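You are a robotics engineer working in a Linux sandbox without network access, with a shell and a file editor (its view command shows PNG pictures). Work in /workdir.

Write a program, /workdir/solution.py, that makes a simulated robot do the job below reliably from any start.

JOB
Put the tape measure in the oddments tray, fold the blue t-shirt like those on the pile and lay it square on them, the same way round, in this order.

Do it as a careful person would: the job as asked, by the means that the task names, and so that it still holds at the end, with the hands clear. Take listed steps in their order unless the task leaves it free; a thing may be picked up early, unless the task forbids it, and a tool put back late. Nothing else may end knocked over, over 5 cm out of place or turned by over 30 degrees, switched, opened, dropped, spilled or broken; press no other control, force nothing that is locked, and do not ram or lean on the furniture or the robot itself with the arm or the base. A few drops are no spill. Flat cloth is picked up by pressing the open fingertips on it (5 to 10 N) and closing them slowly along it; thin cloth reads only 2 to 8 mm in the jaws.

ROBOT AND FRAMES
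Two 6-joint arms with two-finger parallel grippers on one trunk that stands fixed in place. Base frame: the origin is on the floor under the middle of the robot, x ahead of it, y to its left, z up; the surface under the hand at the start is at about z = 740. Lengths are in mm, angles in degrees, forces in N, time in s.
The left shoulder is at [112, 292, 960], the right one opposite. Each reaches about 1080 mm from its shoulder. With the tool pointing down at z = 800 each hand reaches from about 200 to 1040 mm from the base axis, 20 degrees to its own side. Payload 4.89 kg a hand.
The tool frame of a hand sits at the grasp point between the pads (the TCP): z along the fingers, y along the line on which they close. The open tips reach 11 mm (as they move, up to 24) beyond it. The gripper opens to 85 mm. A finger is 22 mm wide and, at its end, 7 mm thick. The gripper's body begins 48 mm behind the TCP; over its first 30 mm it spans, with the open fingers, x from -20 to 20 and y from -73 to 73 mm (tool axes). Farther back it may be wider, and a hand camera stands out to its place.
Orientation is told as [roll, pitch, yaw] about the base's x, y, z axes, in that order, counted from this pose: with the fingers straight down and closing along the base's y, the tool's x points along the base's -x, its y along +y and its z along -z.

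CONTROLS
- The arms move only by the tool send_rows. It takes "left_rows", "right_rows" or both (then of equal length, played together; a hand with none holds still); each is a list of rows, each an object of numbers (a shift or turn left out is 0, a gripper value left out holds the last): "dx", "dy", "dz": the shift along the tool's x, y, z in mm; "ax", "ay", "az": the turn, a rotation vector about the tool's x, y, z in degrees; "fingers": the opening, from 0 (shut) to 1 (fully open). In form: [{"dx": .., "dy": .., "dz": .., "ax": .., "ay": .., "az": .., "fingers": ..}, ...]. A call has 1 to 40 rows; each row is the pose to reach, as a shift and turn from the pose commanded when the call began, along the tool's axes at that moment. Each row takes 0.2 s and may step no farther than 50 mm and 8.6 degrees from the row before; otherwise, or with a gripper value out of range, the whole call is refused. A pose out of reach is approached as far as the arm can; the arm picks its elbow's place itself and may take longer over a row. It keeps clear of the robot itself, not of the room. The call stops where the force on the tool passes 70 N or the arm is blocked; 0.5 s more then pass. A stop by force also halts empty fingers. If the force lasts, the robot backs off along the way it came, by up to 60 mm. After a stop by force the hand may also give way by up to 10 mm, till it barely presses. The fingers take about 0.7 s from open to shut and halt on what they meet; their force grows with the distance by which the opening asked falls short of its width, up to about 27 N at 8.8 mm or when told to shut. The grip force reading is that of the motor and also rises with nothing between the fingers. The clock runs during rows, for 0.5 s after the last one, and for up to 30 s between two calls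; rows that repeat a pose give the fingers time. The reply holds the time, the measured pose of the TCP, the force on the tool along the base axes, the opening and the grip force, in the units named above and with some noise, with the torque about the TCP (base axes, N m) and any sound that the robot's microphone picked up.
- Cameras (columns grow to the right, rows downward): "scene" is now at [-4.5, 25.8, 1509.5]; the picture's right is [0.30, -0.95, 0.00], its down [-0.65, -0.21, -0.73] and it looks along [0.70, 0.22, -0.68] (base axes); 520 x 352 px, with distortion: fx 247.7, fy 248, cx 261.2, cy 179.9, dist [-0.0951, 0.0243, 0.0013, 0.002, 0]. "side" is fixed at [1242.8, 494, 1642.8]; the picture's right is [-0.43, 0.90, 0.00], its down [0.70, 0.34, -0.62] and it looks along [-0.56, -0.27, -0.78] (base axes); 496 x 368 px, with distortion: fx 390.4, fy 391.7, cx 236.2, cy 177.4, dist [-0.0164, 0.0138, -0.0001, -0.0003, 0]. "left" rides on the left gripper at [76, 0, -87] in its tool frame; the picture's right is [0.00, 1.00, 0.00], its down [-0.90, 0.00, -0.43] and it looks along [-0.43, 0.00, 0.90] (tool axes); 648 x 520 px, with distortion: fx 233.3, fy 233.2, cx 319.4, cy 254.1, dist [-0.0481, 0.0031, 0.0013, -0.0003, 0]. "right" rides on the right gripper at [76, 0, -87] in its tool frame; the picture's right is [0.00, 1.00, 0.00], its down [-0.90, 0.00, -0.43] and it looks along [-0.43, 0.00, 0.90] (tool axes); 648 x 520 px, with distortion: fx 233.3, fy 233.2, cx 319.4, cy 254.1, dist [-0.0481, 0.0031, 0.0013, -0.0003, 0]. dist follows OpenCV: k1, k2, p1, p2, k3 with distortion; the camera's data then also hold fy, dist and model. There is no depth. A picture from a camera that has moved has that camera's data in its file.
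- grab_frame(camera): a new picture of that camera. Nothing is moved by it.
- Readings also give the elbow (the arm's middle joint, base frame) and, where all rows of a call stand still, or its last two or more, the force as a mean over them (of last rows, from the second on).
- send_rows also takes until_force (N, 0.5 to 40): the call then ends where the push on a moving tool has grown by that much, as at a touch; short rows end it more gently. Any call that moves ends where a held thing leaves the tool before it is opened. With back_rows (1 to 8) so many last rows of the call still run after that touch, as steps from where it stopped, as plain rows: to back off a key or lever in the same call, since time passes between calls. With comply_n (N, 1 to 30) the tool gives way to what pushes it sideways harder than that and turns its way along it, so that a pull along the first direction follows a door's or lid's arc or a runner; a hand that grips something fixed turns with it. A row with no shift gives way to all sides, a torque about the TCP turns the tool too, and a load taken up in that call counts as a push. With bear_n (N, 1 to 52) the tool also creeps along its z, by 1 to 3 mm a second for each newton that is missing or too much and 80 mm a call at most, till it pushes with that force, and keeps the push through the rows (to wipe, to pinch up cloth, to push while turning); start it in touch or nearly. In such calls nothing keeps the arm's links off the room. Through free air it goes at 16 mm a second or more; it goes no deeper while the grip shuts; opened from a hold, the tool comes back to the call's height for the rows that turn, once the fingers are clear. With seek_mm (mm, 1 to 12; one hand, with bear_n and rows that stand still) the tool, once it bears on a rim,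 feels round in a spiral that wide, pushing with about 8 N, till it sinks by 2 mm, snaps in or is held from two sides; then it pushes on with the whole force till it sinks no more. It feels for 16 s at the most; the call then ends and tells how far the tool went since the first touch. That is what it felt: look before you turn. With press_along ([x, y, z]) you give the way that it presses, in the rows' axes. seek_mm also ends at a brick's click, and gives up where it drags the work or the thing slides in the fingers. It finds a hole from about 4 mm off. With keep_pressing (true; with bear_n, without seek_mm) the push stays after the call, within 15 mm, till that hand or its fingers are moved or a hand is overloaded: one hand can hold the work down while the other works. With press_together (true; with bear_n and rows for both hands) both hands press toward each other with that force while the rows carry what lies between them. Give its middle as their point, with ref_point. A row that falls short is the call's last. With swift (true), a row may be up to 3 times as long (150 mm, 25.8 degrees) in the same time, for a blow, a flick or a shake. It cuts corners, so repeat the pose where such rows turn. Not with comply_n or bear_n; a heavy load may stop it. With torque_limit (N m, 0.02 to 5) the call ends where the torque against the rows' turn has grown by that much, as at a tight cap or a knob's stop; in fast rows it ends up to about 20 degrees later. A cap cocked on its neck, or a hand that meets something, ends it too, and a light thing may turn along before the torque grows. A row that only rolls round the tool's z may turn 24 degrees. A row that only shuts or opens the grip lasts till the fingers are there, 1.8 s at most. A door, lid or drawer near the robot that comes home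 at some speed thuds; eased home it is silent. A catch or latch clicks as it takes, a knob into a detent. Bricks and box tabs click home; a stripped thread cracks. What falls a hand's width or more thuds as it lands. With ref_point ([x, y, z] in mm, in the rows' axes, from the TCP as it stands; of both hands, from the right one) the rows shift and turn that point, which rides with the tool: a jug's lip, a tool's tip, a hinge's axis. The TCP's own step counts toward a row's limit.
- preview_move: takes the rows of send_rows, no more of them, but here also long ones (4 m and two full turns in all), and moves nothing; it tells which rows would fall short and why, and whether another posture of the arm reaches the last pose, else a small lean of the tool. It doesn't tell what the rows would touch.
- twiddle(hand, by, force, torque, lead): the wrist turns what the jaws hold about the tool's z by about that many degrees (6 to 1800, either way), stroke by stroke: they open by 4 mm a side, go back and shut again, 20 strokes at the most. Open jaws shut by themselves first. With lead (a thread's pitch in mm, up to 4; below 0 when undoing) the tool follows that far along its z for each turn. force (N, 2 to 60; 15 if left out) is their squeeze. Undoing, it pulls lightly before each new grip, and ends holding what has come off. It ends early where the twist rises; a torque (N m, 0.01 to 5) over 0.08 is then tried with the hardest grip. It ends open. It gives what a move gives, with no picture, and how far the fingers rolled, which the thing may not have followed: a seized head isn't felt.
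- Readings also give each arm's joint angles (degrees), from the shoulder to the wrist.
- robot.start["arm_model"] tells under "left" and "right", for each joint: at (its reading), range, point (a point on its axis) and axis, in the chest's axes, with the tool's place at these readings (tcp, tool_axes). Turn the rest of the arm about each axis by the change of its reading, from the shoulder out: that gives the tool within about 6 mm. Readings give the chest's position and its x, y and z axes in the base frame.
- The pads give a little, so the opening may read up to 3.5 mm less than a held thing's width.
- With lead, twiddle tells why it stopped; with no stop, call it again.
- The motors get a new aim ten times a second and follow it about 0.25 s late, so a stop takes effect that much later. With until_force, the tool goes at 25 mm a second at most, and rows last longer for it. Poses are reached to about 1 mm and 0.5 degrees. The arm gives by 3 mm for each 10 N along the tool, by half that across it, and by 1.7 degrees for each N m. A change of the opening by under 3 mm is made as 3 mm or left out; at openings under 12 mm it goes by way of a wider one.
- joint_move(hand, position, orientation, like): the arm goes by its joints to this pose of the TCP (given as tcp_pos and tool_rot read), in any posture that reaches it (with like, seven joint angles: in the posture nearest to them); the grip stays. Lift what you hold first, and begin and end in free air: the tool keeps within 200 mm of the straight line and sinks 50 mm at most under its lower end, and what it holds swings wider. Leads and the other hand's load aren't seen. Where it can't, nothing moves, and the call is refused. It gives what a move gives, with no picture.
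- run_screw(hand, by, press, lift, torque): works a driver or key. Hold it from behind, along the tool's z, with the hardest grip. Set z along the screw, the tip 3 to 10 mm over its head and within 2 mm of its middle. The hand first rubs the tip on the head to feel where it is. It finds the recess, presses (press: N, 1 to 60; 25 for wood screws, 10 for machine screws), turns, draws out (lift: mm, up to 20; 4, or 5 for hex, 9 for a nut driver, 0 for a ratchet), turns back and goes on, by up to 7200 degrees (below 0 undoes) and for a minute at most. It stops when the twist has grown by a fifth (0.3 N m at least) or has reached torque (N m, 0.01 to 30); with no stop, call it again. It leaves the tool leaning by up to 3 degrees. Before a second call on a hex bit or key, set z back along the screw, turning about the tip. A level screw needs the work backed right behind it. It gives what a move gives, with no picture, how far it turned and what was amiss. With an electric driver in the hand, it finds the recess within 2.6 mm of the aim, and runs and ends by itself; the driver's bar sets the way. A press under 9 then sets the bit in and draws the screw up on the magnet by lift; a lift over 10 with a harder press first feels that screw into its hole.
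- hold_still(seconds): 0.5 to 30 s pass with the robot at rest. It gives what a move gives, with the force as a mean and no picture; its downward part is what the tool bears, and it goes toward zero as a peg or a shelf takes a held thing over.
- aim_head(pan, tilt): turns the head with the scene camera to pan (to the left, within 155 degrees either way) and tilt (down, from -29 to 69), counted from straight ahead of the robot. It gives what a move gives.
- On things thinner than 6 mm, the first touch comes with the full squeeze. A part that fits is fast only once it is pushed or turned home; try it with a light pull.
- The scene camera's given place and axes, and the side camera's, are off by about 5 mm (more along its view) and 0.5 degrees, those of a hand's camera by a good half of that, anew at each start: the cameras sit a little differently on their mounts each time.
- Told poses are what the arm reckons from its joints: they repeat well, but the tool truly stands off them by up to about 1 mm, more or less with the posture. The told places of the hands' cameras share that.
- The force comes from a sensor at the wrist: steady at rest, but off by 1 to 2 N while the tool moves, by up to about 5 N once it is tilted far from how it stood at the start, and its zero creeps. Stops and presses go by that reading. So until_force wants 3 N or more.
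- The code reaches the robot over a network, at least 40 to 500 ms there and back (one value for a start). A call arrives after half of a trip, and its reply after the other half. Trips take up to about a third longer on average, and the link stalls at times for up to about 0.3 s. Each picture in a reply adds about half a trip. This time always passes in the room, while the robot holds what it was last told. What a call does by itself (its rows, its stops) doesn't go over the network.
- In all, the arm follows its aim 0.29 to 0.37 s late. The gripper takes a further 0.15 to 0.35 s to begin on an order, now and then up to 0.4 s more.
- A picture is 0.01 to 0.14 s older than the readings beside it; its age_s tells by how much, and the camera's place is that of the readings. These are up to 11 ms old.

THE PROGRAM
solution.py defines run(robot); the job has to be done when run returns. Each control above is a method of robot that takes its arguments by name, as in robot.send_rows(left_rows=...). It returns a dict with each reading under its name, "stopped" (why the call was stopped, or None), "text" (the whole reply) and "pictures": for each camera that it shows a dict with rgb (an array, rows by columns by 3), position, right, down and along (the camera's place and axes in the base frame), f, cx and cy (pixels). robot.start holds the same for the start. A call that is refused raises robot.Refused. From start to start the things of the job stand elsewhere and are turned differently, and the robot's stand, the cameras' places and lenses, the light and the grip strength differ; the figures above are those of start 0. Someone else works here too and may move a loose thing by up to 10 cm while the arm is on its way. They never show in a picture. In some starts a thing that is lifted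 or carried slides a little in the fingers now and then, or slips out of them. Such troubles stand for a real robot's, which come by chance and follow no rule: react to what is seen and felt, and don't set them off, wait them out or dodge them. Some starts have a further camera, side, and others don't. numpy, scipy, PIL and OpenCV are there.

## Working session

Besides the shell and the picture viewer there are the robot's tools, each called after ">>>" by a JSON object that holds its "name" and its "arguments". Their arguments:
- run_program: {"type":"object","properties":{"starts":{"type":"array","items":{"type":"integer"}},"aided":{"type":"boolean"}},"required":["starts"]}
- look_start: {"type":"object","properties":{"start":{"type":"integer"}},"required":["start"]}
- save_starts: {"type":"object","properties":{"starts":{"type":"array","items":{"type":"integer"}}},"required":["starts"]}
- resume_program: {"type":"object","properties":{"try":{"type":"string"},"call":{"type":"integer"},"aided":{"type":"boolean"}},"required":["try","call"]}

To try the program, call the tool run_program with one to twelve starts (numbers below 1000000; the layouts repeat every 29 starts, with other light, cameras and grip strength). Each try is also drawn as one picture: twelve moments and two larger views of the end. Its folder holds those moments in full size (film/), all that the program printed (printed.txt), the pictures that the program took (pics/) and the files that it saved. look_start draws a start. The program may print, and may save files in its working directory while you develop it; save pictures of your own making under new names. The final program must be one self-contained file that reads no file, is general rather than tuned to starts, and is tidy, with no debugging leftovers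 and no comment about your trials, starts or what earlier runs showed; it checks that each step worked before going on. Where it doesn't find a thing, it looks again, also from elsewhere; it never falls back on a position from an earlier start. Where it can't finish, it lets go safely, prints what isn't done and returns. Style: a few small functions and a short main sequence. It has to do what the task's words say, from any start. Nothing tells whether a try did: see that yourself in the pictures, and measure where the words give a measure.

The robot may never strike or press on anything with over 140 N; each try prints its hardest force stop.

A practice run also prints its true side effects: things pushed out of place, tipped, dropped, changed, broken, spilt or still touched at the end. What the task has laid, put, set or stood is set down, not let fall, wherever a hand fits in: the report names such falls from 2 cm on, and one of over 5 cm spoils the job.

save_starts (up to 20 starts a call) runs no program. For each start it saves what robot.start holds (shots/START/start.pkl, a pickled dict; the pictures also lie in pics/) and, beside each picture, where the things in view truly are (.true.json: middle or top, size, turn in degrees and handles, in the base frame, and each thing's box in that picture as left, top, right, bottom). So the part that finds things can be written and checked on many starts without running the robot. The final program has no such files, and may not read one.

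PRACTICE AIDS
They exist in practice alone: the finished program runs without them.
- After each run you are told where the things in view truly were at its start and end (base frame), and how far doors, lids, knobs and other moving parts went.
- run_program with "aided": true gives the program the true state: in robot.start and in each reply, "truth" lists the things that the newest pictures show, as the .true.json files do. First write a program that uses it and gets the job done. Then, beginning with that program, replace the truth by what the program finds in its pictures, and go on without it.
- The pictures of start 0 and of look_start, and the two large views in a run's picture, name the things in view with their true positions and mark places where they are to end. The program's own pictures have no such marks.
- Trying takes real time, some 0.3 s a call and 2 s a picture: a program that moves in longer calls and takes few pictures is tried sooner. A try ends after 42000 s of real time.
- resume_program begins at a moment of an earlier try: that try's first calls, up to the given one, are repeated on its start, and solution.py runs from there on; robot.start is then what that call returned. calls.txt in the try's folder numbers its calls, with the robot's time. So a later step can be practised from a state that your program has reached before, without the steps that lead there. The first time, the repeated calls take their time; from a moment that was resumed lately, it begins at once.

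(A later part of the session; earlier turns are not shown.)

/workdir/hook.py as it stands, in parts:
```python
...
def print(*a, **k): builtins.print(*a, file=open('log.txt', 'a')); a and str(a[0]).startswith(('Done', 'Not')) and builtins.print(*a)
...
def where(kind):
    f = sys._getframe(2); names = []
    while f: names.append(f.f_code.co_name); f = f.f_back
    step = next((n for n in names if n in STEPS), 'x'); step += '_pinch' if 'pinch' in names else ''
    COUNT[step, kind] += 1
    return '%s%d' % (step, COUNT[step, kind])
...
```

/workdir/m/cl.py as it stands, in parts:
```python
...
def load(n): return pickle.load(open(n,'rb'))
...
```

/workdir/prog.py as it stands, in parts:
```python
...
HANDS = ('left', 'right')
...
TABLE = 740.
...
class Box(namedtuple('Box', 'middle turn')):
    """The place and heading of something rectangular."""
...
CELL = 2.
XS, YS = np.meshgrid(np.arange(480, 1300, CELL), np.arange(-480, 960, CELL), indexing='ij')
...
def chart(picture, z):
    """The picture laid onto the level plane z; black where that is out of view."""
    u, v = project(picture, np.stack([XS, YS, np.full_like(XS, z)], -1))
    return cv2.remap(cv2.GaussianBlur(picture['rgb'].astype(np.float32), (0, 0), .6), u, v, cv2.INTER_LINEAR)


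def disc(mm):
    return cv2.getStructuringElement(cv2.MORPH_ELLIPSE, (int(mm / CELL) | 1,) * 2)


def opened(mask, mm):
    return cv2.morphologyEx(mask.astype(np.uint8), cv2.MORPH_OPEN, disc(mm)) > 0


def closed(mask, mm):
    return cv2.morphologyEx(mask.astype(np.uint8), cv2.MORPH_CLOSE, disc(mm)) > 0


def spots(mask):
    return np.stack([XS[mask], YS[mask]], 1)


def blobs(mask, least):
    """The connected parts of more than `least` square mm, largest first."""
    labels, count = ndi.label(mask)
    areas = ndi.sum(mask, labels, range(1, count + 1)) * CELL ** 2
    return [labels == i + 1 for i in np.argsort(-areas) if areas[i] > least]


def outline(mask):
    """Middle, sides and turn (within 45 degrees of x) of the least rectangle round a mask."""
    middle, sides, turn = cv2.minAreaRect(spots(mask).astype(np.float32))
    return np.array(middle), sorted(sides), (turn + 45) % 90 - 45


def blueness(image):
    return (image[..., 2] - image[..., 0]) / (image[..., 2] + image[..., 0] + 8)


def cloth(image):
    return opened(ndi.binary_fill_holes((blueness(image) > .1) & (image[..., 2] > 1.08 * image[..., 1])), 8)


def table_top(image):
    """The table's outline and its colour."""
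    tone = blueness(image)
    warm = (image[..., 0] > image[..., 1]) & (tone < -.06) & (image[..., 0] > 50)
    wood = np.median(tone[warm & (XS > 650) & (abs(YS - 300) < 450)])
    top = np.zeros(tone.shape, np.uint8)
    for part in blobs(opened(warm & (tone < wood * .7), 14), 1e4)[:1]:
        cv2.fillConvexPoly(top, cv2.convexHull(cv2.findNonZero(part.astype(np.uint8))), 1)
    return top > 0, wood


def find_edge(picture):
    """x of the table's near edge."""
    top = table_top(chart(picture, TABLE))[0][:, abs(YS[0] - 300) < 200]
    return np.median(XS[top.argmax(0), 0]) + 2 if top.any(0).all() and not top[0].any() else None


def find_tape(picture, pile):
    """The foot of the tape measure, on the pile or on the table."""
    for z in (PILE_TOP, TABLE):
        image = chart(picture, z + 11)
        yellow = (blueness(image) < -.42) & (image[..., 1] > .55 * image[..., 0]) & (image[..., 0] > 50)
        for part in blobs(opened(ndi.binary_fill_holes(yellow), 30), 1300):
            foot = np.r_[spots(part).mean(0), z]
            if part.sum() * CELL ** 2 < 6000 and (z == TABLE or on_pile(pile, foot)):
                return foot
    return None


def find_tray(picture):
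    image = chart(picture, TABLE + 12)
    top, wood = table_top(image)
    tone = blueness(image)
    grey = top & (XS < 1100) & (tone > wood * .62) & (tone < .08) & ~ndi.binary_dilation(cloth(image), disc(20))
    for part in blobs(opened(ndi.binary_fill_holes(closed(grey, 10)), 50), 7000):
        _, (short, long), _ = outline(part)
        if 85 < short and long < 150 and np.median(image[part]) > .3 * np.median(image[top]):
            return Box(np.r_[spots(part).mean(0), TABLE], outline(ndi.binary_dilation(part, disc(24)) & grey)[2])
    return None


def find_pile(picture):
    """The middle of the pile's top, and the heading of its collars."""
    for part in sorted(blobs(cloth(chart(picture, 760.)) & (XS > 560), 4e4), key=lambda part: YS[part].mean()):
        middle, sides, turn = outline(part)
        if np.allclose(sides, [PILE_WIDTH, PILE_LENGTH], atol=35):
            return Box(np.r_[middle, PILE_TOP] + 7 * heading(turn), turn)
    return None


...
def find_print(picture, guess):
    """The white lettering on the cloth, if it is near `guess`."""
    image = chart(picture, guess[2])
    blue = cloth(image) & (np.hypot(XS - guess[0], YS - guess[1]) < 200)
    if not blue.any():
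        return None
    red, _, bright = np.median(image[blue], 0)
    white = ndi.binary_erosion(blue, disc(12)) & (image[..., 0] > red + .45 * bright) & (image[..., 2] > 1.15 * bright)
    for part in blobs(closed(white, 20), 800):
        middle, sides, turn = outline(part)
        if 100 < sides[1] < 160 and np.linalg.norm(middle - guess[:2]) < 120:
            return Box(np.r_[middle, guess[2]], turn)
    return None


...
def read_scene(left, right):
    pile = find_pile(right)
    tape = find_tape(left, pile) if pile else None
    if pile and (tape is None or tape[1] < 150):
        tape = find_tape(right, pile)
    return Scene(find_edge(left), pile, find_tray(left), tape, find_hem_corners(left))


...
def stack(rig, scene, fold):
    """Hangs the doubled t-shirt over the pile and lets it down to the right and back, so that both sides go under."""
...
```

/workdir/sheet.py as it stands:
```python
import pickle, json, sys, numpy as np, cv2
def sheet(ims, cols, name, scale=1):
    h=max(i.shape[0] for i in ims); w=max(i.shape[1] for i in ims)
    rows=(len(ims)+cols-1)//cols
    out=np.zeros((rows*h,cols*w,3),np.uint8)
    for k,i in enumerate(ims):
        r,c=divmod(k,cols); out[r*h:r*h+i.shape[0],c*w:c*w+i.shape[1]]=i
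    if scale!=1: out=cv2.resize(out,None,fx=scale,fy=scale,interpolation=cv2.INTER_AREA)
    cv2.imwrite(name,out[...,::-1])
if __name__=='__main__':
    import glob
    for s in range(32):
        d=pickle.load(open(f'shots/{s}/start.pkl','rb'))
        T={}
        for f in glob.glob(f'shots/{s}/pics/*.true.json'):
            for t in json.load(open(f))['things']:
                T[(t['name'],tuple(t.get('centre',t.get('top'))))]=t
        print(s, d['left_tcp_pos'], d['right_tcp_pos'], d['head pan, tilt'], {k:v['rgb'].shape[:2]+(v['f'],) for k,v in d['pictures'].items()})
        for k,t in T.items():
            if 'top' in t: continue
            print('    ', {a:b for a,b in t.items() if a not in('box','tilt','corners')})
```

View /workdir/v/t.png

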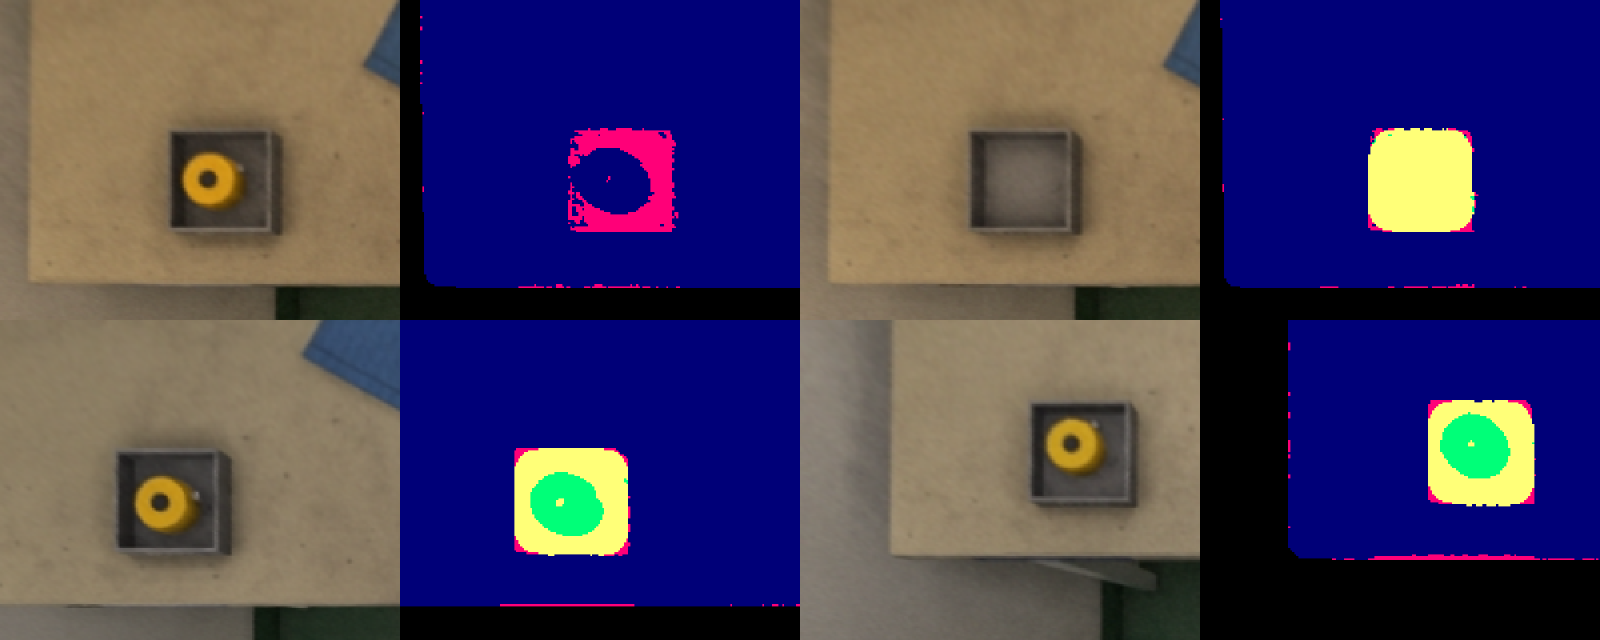

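```bash
cd /workdir; python3 - <<'EOF'
s=open('prog.py').read()
old=s[s.index("    for part in blobs(opened(ndi.binary_fill_holes(closed(grey, 10)), 50), 7000):"):s.index("def find_pile")]
new='''    for part in blobs(opened(closed(opened(grey, 4), 14), 12), 3000):
        middle, (short, long), turn = outline(part)
        if 85 < short and long < 135 and np.median(image[part]) > .25 * np.median(image[top]):
            return Box(np.r_[middle, TABLE], turn)
    return None


'''
open('prog.py','w').write(s.replace(old,new))
EOF
cat > tmp2.py <<'EOF'
import pickle,numpy as np,glob,re,cv2,sys
from prog import *
import core
E=[]
for f in sorted(glob.glob('runs/0[01][89 0]_start*/s*_left.pkl')+glob.glob('runs/0[01][89 0]_start*/tray.pkl')):
    p=pickle.load(open(f,'rb')); t=[t for t in p['truth'] if 'tray' in t['name']][0]; c=np.array(t.get('top',t.get('centre'))[:2])
    a=find_tray(p); b=core.find_tray(p)
    if a is None or b is None: print(f,a,b); continue
    E.append([*(a.middle[:2]-c),a.turn,*(b[0][:2]-c),b[1],'tray' in f])
E=np.array(E); np.set_printoptions(precision=1,suppress=True)
for k in (0,1): e=E[E[:,6]==k]; print(len(e),e.mean(0),e.std(0),abs(e).max(0))
rng=np.random.default_rng(0)
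def warp(p,g,gain,noise,gam,blur):
    im=p['rgb'].astype(np.float32)/255; im=cv2.GaussianBlur(im,(0,0),blur); im=(im**gam*g*gain*255+rng.normal(0,noise,im.shape)).clip(0,255).astype(np.uint8); return dict(p,rgb=im)
import collections; bad=collections.Counter(); n=0
for f in sorted(glob.glob('runs/0[01][90]_start*/s[01]_left.pkl')):
    L=pickle.load(open(f,'rb')); R=pickle.load(open(f.replace('_left','_right'),'rb')); s0=read_scene(L,R)
    for k in range(3):
        c=rng.uniform(-.07,.07); a=(np.array([1+c,1+rng.uniform(-.03,.03),1-c]),rng.uniform(.7,1.3),rng.uniform(0,5),rng.uniform(.88,1.12),rng.uniform(.1,.9))
        s=read_scene(warp(L,*a),warp(R,*a)); n+=1
        for name,x,y in zip(s._fields,s,s0):
            d=99 if x is None else abs(x-y) if name=='edge' else np.linalg.norm(x-y) if name=='tape' else max(np.linalg.norm(x[h].middle-y[h].middle) for h in HANDS) if name=='corners' else np.linalg.norm(x.middle-y.middle)
            if d>8: bad[name]+=1; print(f,name,round(d),np.r_[a[0]*100,a[1]*100,a[2],a[3]*100,a[4]].round(1))
print(n,bad)
EOF
python3 tmp2.py
```

```text
runs/008_start14/tray.pkl None (array([698.41153082, 746.6361829 , 740.        ]), 0.0)
runs/008_start2/tray.pkl None (array([700.0275521, 740.2324267, 740.       ]), 0.0)
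runs/009_start14/tray.pkl None (array([699.20261866, 747.28510638, 740.        ]), 0.0)
runs/009_start23/tray.pkl None (array([696.7528169 , 695.62253521, 740.        ]), 0.0)
runs/010_start14/tray.pkl None (array([697.27106599, 745.63181049, 740.        ]), -1.5074310302734375)
runs/010_start8/s1_left.pkl Box(middle=array([698.99993896, 696.99993896, 740.        ]), turn=0.0) None
77 [0.8 1.5 0.  0.9 1.4 0.  0. ] [2.4 3.3 0.2 2.5 3.4 0.1 0. ] [5.  8.  1.4 5.7 8.4 1.3 0. ]
31 [0.6 2.9 0.  0.4 2.8 0.  1. ] [1.7 3.5 0.  2.  3.5 0.  0. ] [4. 9. 0. 4. 9. 0. 1.]
runs/009_start0/s1_left.pkl edge 46 [104.1  97.1  95.9 110.4   3.4  90.1   0.3]
runs/009_start0/s1_left.pkl tray 99 [104.1  97.1  95.9 110.4   3.4  90.1   0.3]
runs/009_start10/s1_left.pkl edge 99 [ 94.  102.9 106.   75.8   4.1  92.8   0.5]
runs/009_start10/s1_left.pkl tray 99 [ 94.  102.9 106.   75.8   4.1  92.8   0.5]
runs/009_start11/s0_left.pkl edge 266 [ 98.2 101.  101.8  74.9   4.5 102.8   0.5]
runs/009_start11/s0_left.pkl tray 99 [ 98.2 101.  101.8  74.9   4.5 102.8   0.5]
runs/009_start11/s1_left.pkl edge 99 [ 97.  102.4 103.  120.1   0.7  96.3   0.3]
runs/009_start11/s1_left.pkl tray 99 [ 97.  102.4 103.  120.1   0.7  96.3   0.3]
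runs/009_start11/s1_left.pkl edge 99 [ 95.1 101.5 104.9  95.2   4.7 106.1   0.3]
runs/009_start11/s1_left.pkl tray 99 [ 95.1 101.5 104.9  95.2   4.7 106.1   0.3]
runs/009_start11/s1_left.pkl edge 99 [ 96.7 103.  103.3  99.8   2.7  99.2   0.5]
runs/009_start11/s1_left.pkl tray 99 [ 96.7 103.  103.3  99.8   2.7  99.2   0.5]
runs/009_start4/s1_left.pkl edge 99 [ 95.4 102.  104.6  89.6   0.7  95.    0.9]
runs/010_start0/s1_left.pkl edge 48 [103.5 102.5  96.5 113.1   0.9  99.4   0.2]
runs/010_start0/s1_left.pkl tray 99 [103.5 102.5  96.5 113.1   0.9  99.4   0.2]
runs/010_start1/s1_left.pkl tray 99 [106.3 102.7  93.7 108.6   1.3 100.4   0.9]
144 Counter({'edge': 8, 'tray': 8})
```

```bash
cd /workdir; cat > tmp2.py <<'EOF'
import pickle,numpy as np,glob,re,cv2,sys
from prog import *
from sheet import sheet
def wb(im):
    r=im[(XS>650)&(XS<1100)&(abs(YS-250)<500)&(im.sum(2)>0)]
    lo,hi=np.percentile(r[:,0],[70,92]); return np.median(r[(r[:,0]>=lo)&(r[:,0]<=hi)],0)
ims=[]
for s in range(32):
    d=pickle.load(open(f'shots/{s}/start.pkl','rb')); o=[]
    for h in HANDS:
        im=chart(d['pictures'][h],TABLE+5); w=wb(im); n=im/w*[200,170,125]; b=blueness(n); c=np.median(n[b>.05],0) if (b>.05).sum()>500 else w*0
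        o.append('%s %.2f cloth %s %.2f'%(w.round(),blueness(w),c.round(),blueness(c)))
        if h=='left': ims.append(np.ascontiguousarray(n.clip(0,255).astype(np.uint8)[:300,150:][::-1,::-1]))
    print(s,' | '.join(o))
sheet(ims,6,'v/t.png',.5)
EOF
python3 tmp2.py
```

```text
0 [225. 196. 155.] -0.18 cloth [ 90. 110. 132.] 0.18 | [211. 183. 143.] -0.19 cloth [ 90. 111. 137.] 0.20
1 [185. 153. 115.] -0.23 cloth [ 86. 109. 139.] 0.23 | [ 94. 110. 131.] 0.16 cloth [0. 0. 0.] 0.00
2 [150. 138. 122.] -0.10 cloth [105. 130. 141.] 0.14 | [193. 172. 133.] -0.18 cloth [ 87. 109. 135.] 0.21
3 [152. 132. 101.] -0.20 cloth [ 86. 108. 137.] 0.22 | [176. 152. 119.] -0.19 cloth [ 87. 109. 138.] 0.22
4 [208. 193. 162.] -0.12 cloth [ 87. 110. 135.] 0.21 | [196. 170. 138.] -0.17 cloth [ 86. 108. 134.] 0.21
5 [212. 185. 143.] -0.19 cloth [ 80. 105. 133.] 0.24 | [201. 178. 141.] -0.17 cloth [ 85. 108. 136.] 0.22
6 [130. 118.  92.] -0.17 cloth [ 90. 112. 142.] 0.22 | [134. 122. 110.] -0.10 cloth [109. 131. 140.] 0.12
7 [185. 165. 120.] -0.21 cloth [ 86. 108. 136.] 0.22 | [141. 124.  87.] -0.23 cloth [ 82. 107. 138.] 0.25
8 [155. 130.  92.] -0.25 cloth [ 84. 106. 134.] 0.22 | [148. 133. 100.] -0.19 cloth [ 84. 108. 137.] 0.23
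9 [182. 162. 130.] -0.16 cloth [ 86. 108. 136.] 0.22 | [166. 155. 141.] -0.08 cloth [ 83. 103. 116.] 0.16
10 [142. 127.  95.] -0.19 cloth [ 85. 108. 137.] 0.22 | [167. 147. 113.] -0.19 cloth [ 88. 105. 122.] 0.16
11 [162. 154. 125.] -0.12 cloth [ 83. 107. 136.] 0.23 | [146. 138. 111.] -0.13 cloth [ 86. 109. 139.] 0.22
12 [210. 184. 139.] -0.20 cloth [ 88. 110. 137.] 0.21 | [191. 174. 130.] -0.19 cloth [ 86. 108. 137.] 0.22
13 [140. 132. 112.] -0.11 cloth [ 85. 107. 136.] 0.22 | [151. 142. 121.] -0.11 cloth [ 81. 104. 132.] 0.23
14 [158. 142. 114.] -0.16 cloth [ 90. 111. 137.] 0.20 | [ 71.  88. 113.] 0.22 cloth [0. 0. 0.] 0.00
15 [163. 149. 118.] -0.16 cloth [ 95. 118. 142.] 0.19 | [199. 169. 124.] -0.22 cloth [ 86. 109. 138.] 0.22
16 [157. 144. 121.] -0.13 cloth [ 83. 106. 133.] 0.23 | [174. 161. 138.] -0.11 cloth [ 87. 109. 135.] 0.21
17 [192. 176. 135.] -0.17 cloth [ 85. 107. 134.] 0.22 | [177. 154. 119.] -0.19 cloth [ 88. 110. 137.] 0.21
18 [182. 162. 125.] -0.18 cloth [ 87. 110. 137.] 0.21 | [ 82. 104. 134.] 0.23 cloth [0. 0. 0.] 0.00
19 [186. 162. 122.] -0.20 cloth [ 87. 110. 138.] 0.22 | [166. 146. 109.] -0.20 cloth [ 85. 109. 138.] 0.23
20 [172. 153. 117.] -0.18 cloth [ 83. 107. 136.] 0.23 | [179. 163. 135.] -0.14 cloth [ 86. 106. 123.] 0.17
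21 [138. 127. 104.] -0.14 cloth [ 84. 109. 139.] 0.24 | [145. 134. 110.] -0.13 cloth [ 85. 109. 139.] 0.23
22 [148. 135. 103.] -0.17 cloth [ 85. 108. 136.] 0.22 | [150. 136. 106.] -0.17 cloth [ 79. 100. 127.] 0.22
23 [192. 165. 127.] -0.20 cloth [ 91. 113. 140.] 0.20 | [204. 174. 131.] -0.21 cloth [ 82. 104. 133.] 0.23
24 [193. 166. 121.] -0.23 cloth [ 85. 108. 137.] 0.23 | [187. 161. 121.] -0.21 cloth [ 88. 111. 139.] 0.22
25 [161. 144. 108.] -0.19 cloth [ 86. 109. 138.] 0.22 | [103.  93.  69.] -0.19 cloth [ 81. 106. 140.] 0.25
26 [180. 149. 113.] -0.22 cloth [ 90. 112. 137.] 0.20 | [189. 162. 125.] -0.20 cloth [ 85. 108. 137.] 0.23
27 [157. 140. 112.] -0.16 cloth [ 84. 108. 138.] 0.24 | [166. 158. 146.] -0.06 cloth [ 84. 102. 113.] 0.15
28 [171. 147. 114.] -0.19 cloth [ 83. 107. 137.] 0.24 | [170. 148. 124.] -0.15 cloth [ 79.  97. 110.] 0.16
29 [202. 188. 163.] -0.11 cloth [ 87. 110. 136.] 0.21 | [168. 162. 156.] -0.04 cloth [101. 122. 132.] 0.13
30 [220. 188. 147.] -0.19 cloth [ 84. 107. 134.] 0.22 | [218. 188. 147.] -0.19 cloth [ 87. 109. 135.] 0.21
31 [185. 161. 126.] -0.18 cloth [ 90. 112. 138.] 0.20 | [156. 144. 132.] -0.08 cloth [ 90. 110. 118.] 0.13
```

View /workdir/v/t.png

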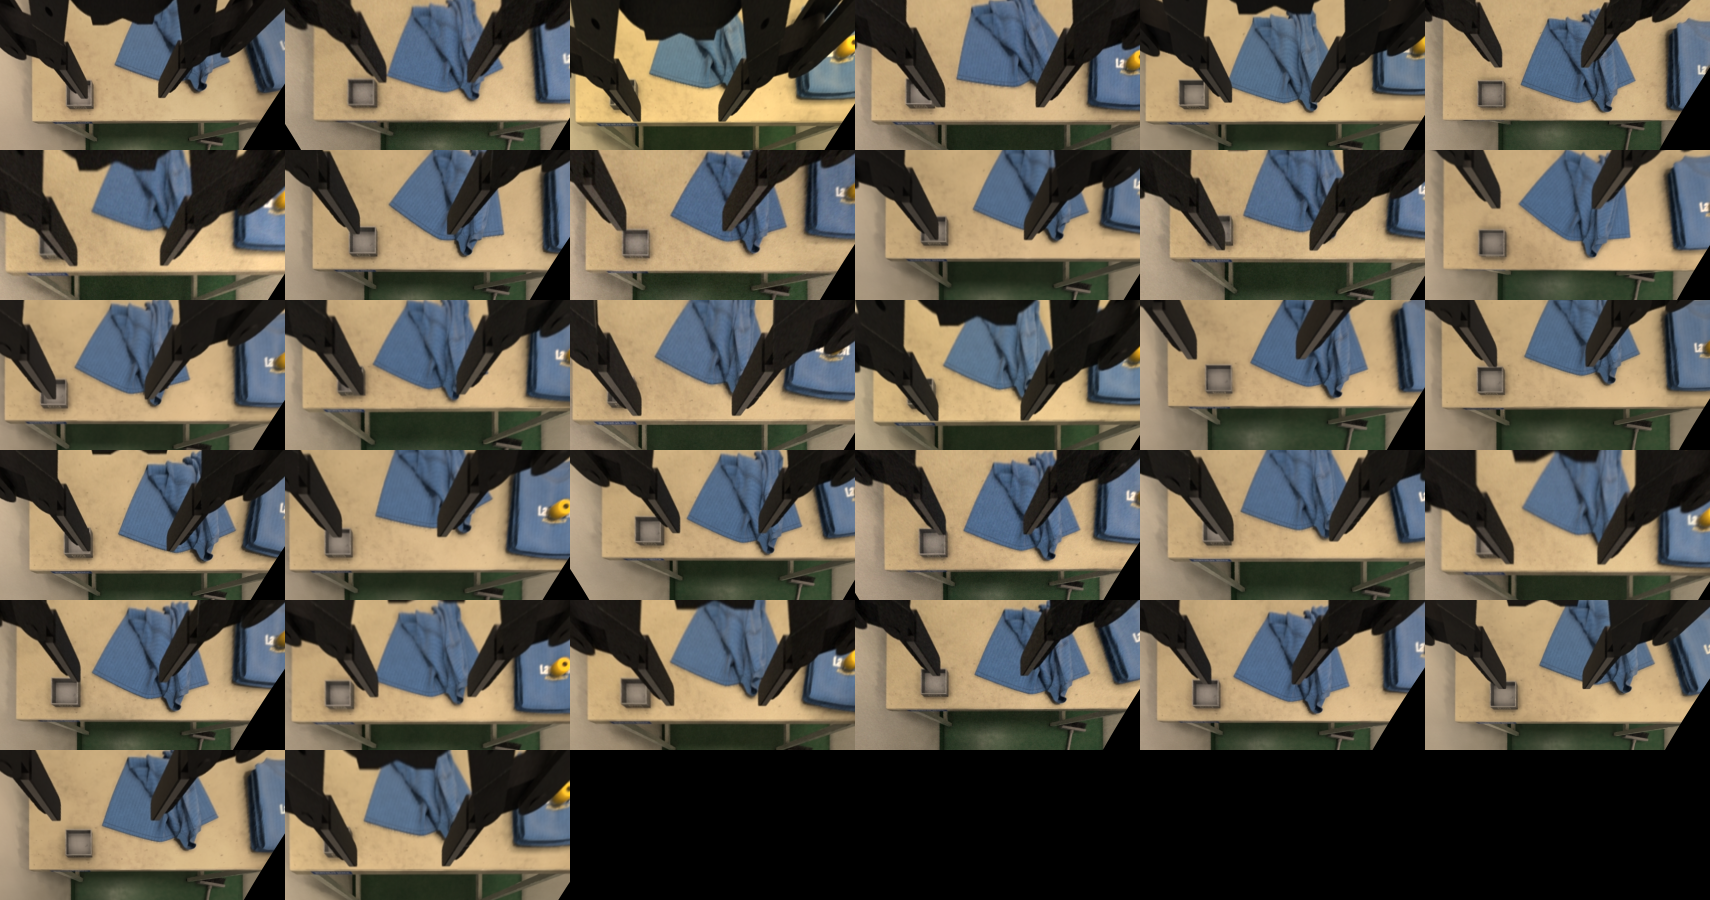

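```bash
cd /workdir; python3 - <<'EOF'
s=open('prog.py').read()
old=s[s.index("def table_top(image):"):s.index("def find_edge")]
new='''def balanced(image):
    """The chart with its colours scaled so that the table is always the same tan."""
    colours = cv2.blur(image, (7, 7))[(abs(XS - 850) < 200) & (abs(YS - 350) < 450) & image.any(2)]
    warmth = colours[:, 0] - colours[:, 2]
    low, high = np.percentile(warmth, [70, 92])
    return image / np.median(colours[(warmth >= low) & (warmth <= high)], 0) * [200, 170, 125]


def table_top(image):
    """The table's outline in a balanced chart."""
    top = np.zeros(XS.shape, np.uint8)
    for part in blobs(opened((blueness(image) < -.17) & (image[..., 0] > 90), 14), 1e4)[:1]:
        cv2.fillConvexPoly(top, cv2.convexHull(cv2.findNonZero(part.astype(np.uint8))), 1)
    return top > 0


'''
s=s.replace(old,new).replace("table_top(chart(picture, TABLE))[0][:,","table_top(balanced(chart(picture, TABLE)))[:,")
old=s[s.index("def find_tray(picture):"):s.index("def find_pile")]
new='''def find_tray(picture):
    image = balanced(chart(picture, TABLE + 12))
    grey = table_top(image) & (XS < 1100) & (abs(blueness(image) + .03) < .11) & ~ndi.binary_dilation(cloth(image), disc(20))
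    for part in blobs(opened(closed(opened(grey, 4), 14), 12), 3000):
        middle, (short, long), turn = outline(part)
        if 85 < short and long < 135 and np.median(image[part]) > 40:
            return Box(np.r_[middle, TABLE], turn)
    return None


'''
open('prog.py','w').write(s.replace(old,new))
EOF
cat > tmp2.py <<'EOF'
import pickle,numpy as np,glob,re,cv2,sys
from prog import *
import core
E=[]
for f in sorted(glob.glob('runs/0[01][789 0]_start*/s*_left.pkl')+glob.glob('runs/0[01][789 0]_start*/tray.pkl')):
    p=pickle.load(open(f,'rb')); t=[t for t in p['truth'] if 'tray' in t['name']][0]; c=np.array(t.get('top',t.get('centre'))[:2])
    a=find_tray(p)
    if a is None: print(f,a); continue
    E.append([*(a.middle[:2]-c),a.turn,0 if 'tray' in f else (find_edge(p)+25)%50-25,'tray' in f])
E=np.array(E); np.set_printoptions(precision=1,suppress=True)
for k in (0,1): e=E[E[:,4]==k]; print(len(e),e.mean(0),e.std(0),abs(e).max(0))
rng=np.random.default_rng(0)
def warp(p,g,gain,noise,gam,blur):
    im=p['rgb'].astype(np.float32)/255; im=cv2.GaussianBlur(im,(0,0),blur); im=(im**gam*g*gain*255+rng.normal(0,noise,im.shape)).clip(0,255).astype(np.uint8); return dict(p,rgb=im)
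import collections; bad=collections.Counter(); n=0
for f in sorted(glob.glob('runs/0[01][90]_start*/s[01]_left.pkl')):
    L=pickle.load(open(f,'rb')); R=pickle.load(open(f.replace('_left','_right'),'rb')); s0=read_scene(L,R)
    for k in range(3):
        c=rng.uniform(-.07,.07); a=(np.array([1+c,1+rng.uniform(-.03,.03),1-c]),rng.uniform(.7,1.3),rng.uniform(0,5),rng.uniform(.88,1.12),rng.uniform(.1,.9))
        s=read_scene(warp(L,*a),warp(R,*a)); n+=1
        for name,x,y in zip(s._fields,s,s0):
            d=99 if x is None else abs(x-y) if name=='edge' else np.linalg.norm(x-y) if name=='tape' else max(np.linalg.norm(x[h].middle-y[h].middle) for h in HANDS) if name=='corners' else np.linalg.norm(x.middle-y.middle)
            if d>8: bad[name]+=1; print(f,name,round(d),np.r_[a[0]*100,a[1]*100,a[2],a[3]*100,a[4]].round(1))
print(n,bad)
EOF
python3 tmp2.py
```

```text
107 [ 0.9  1.9  0.  -1.4  0. ] [2.4 3.2 0.  2.2 0. ] [5. 8. 0. 6. 0.]
48 [0.1 3.8 0.  0.  1. ] [1.9 3.3 0.2 0.  0. ] [ 4.  10.   1.5  0.   1. ]
runs/009_start0/s1_left.pkl edge 46 [104.1  97.1  95.9 110.4   3.4  90.1   0.3]
runs/009_start0/s1_left.pkl tray 99 [104.1  97.1  95.9 110.4   3.4  90.1   0.3]
runs/009_start4/s1_left.pkl tray 99 [101.   97.   99.  127.5   3.2  96.2   0.8]
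runs/010_start0/s1_left.pkl edge 48 [103.5 102.5  96.5 113.1   0.9  99.4   0.2]
runs/010_start0/s1_left.pkl tray 99 [103.5 102.5  96.5 113.1   0.9  99.4   0.2]
144 Counter({'tray': 3, 'edge': 2})
```

```bash
cd /workdir; python3 - <<'EOF'
s=open('prog.py').read()
old=s[s.index("def table_top(image):"):s.index("def find_tape")]
new='''def find_edge(picture):
    """x of the table's near edge."""
    red, green, _ = balanced(chart(picture, TABLE))[:, abs(YS[0] - 300) < 200].transpose(2, 0, 1)
    first = np.median(opened((red > 1.05 * green) & (red > 120), 14).argmax(0))
    return XS[0, 0] + CELL * first + 2 if first > 0 else None


'''
s=s.replace(old,new)
old=s[s.index("def find_tray(picture):"):s.index("def find_pile")]
new='''def find_tray(picture):
    image = balanced(chart(picture, TABLE + 12))
    red, green, _ = image.transpose(2, 0, 1)
    grey = (abs(blueness(image) + .03) < .11) & (red < 180) & (green < 1.06 * red) & (abs(XS - 840) < 260)
    grey &= ~ndi.binary_dilation(cloth(image), disc(20))
    for part in blobs(opened(closed(opened(grey, 4), 14), 12), 3000):
        middle, (short, long), turn = outline(part)
        if 85 < short and long < 135 and np.median(red[part]) > 45:
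            return Box(np.r_[middle, TABLE], turn)
    return None


'''
open('prog.py','w').write(s.replace(old,new))
EOF
python3 tmp2.py
```

```text
107 [0.9 1.9 0.  0.3 0. ] [2.4 3.2 0.  2.4 0. ] [5. 8. 0. 8. 0.]
48 [0.1 3.8 0.  0.  1. ] [1.9 3.3 0.2 0.  0. ] [ 4.  10.   1.5  0.   1. ]
runs/009_start0/s0_left.pkl edge 10 [106.7 101.   93.3 102.    4.3  98.5   0.2]
runs/009_start0/s0_left.pkl edge 36 [104.3 100.2  95.7 111.1   2.9  98.4   0.4]
runs/009_start0/s1_left.pkl tray 99 [104.1  97.1  95.9 110.4   3.4  90.1   0.3]
runs/009_start23/s1_left.pkl tray 1167 [ 98.9 101.2 101.1  82.6   3.1 102.5   0.6]
runs/009_start4/s1_left.pkl tray 99 [101.   97.   99.  127.5   3.2  96.2   0.8]
runs/010_start0/s1_left.pkl tray 99 [103.5 102.5  96.5 113.1   0.9  99.4   0.2]
runs/010_start0/s1_left.pkl edge 10 [103.2 100.7  96.8  95.    3.  106.    0.8]
runs/010_start0/s1_left.pkl edge 10 [100.  101.  100.   78.2   4.7 104.6   0.7]
144 Counter({'edge': 4, 'tray': 4})
```

```bash
cd /workdir; cat > tmp3.py <<'EOF'
import pickle,numpy as np,cv2
from prog import *
from sheet import sheet
rng=np.random.default_rng(0)
def warp(p,g,gain,noise,gam,blur):
    im=p['rgb'].astype(np.float32)/255; im=cv2.GaussianBlur(im,(0,0),blur); im=(im**gam*np.array(g)*gain*255+rng.normal(0,noise,im.shape)).clip(0,255).astype(np.uint8); return dict(p,rgb=im)
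ims=[]
for f,a in (('009_start0/s1',([1,1,1],1,0,1,.1)),('009_start0/s1',([1.04,.97,.96],1.1,3.4,.9,.3)),('009_start23/s1',([.99,1.01,1.01],.83,3,1.02,.6))):
    p=warp(pickle.load(open(f'runs/{f}_left.pkl','rb')),*a); image=balanced(chart(p,TABLE)); red,green,_=image.transpose(2,0,1)
    grey = (abs(blueness(image) + .03) < .11) & (red < 180) & (green < 1.06 * red) & (abs(XS - 840) < 260)
    c=lambda a: np.ascontiguousarray(np.uint8(a.clip(0,255))[::-1,::-1])
    ims+=[c(image),c(np.stack([grey*255,(blueness(image)<-.17)*120,((red > 1.05 * green) & (red > 120))*255],-1))]
sheet(ims,2,'v/t.png',1)
EOF
python3 tmp3.py
```

```text
(no output)
```

View /workdir/v/t.png

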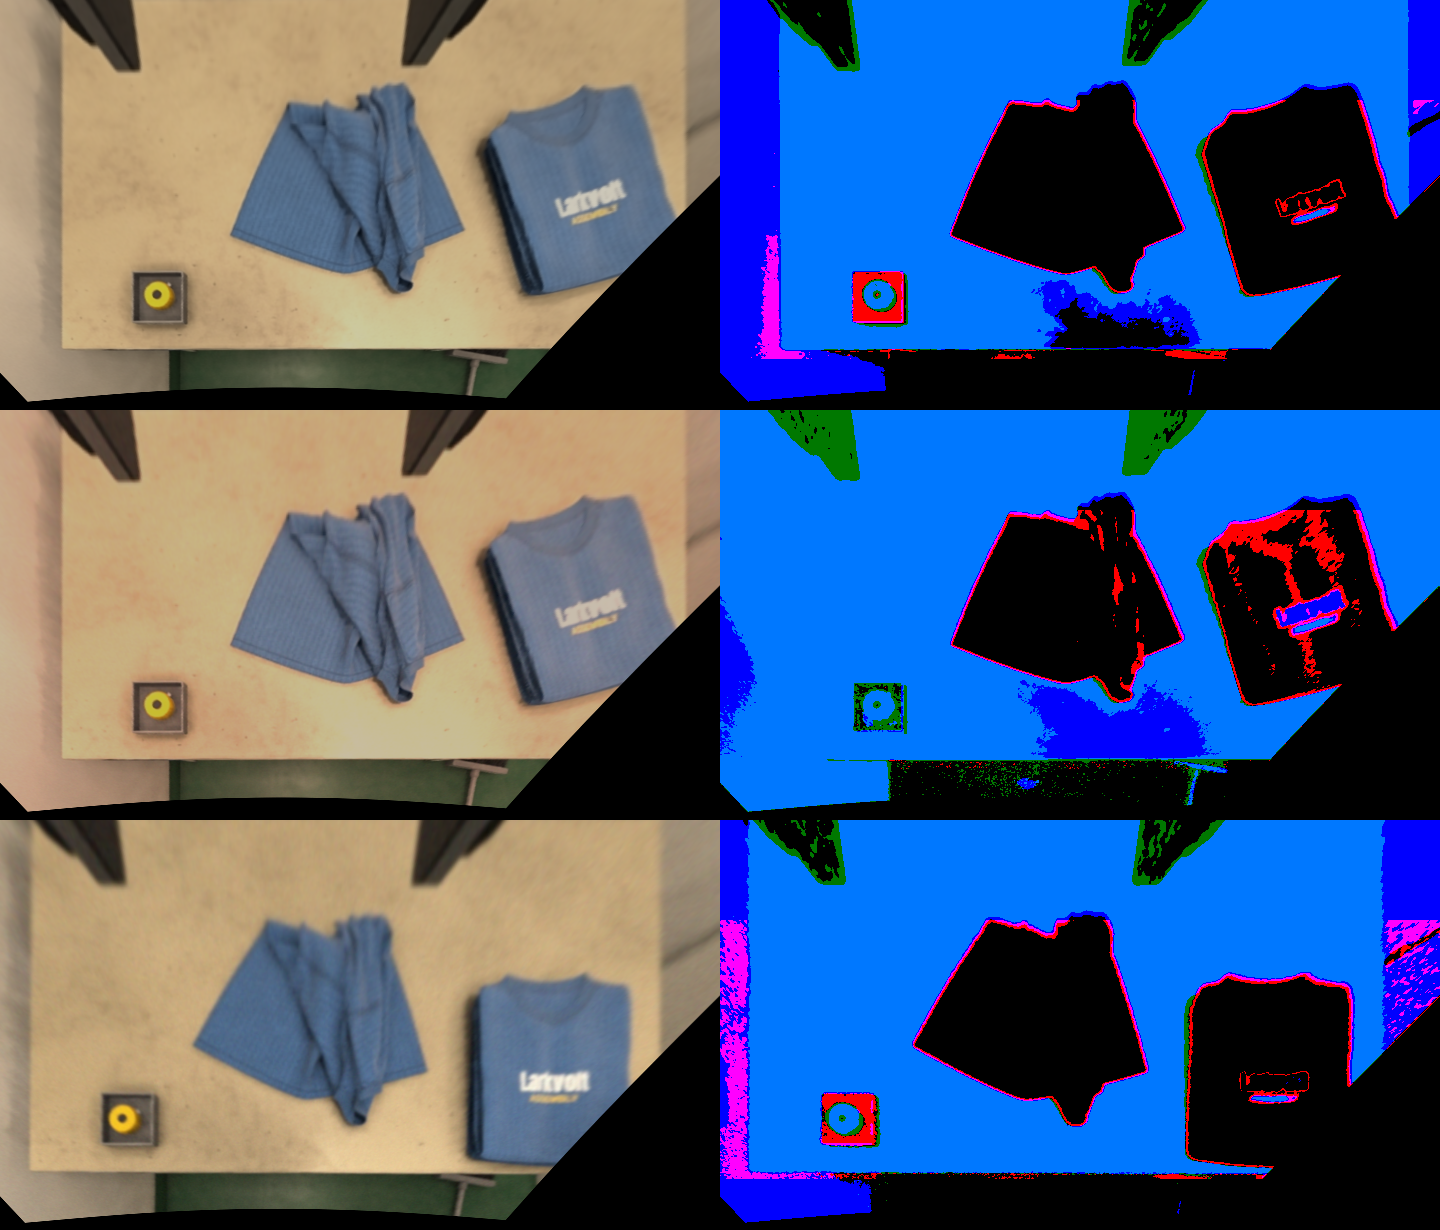

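```bash
cd /workdir; python3 - <<'EOF'
s=open('prog.py').read()
old=s[s.index("def find_edge(picture):"):s.index("def find_tape")]
new='''def find_edge(picture):
    """x of the table's near edge."""
    red = balanced(chart(picture, TABLE))[:, abs(YS[0] - 300) < 200, 0]
    first = np.median(opened(red > 120, 14).argmax(0))
    return XS[0, 0] + CELL * first + 1 if first > 0 else None


'''
s=s.replace(old,new)
old=s[s.index("def find_tray(picture):"):s.index("def find_pile")]
new='''def find_tray(picture):
    """A grey or dark square of the tray's size with the table round it."""
    image = balanced(chart(picture, TABLE + 12))
    red, green, tone = image[..., 0], image[..., 1], blueness(image)
    grey = (red < np.where(tone > -.14, 180, 125)) & (tone < .08) & (green < 1.06 * red)
    for part in blobs(opened(closed(opened(grey & ~grown(cloth(image), 10), 4), 14), 12), 3000):
        middle, (short, long), turn = outline(part)
        around = grown(part, 25) & ~grown(part, 10)
        if 85 < short and long < 135 and np.median(red[part]) > 45 and np.median(tone[around]) < -.17:
            return Box(np.r_[middle, TABLE], turn)
    return None


'''
s=s.replace(old,new).replace('''def spots(mask):''','''def grown(mask, mm):
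    return cv2.dilate(mask.astype(np.uint8), disc(2 * mm)) > 0


def spots(mask):''').replace("ndi.binary_erosion(blue, disc(12))","~grown(~blue, 6)")
open('prog.py','w').write(s)
EOF
python3 tmp2.py
```

```text
runs/007_start14/tray.pkl None
runs/007_start18/tray.pkl None
runs/007_start2/tray.pkl None
runs/007_start23/tray.pkl None
runs/007_start5/tray.pkl None
runs/007_start7/tray.pkl None
runs/008_start14/tray.pkl None
runs/008_start2/tray.pkl None
runs/008_start23/tray.pkl None
runs/008_start7/tray.pkl None
runs/008_start9/tray.pkl None
runs/009_start1/tray.pkl None
runs/009_start14/tray.pkl None
runs/009_start2/tray.pkl None
runs/009_start23/tray.pkl None
runs/009_start5/tray.pkl None
runs/009_start7/tray.pkl None
runs/010_start14/tray.pkl None
runs/010_start19/tray.pkl None
runs/010_start2/tray.pkl None
runs/010_start20/tray.pkl None
runs/010_start27/tray.pkl None
runs/010_start3/tray.pkl None
runs/010_start7/tray.pkl None
runs/010_start9/tray.pkl None
107 [-3.2 -2.1  0.  -0.7  0. ] [1.9 3.2 0.1 2.2 0. ] [9.  8.  1.4 5.  0. ]
23 [ 0.2 -5.8 -0.2  0.   1. ] [3.  3.1 0.9 0.  0. ] [ 5.  10.   4.4  0.   1. ]
144 Counter()
```

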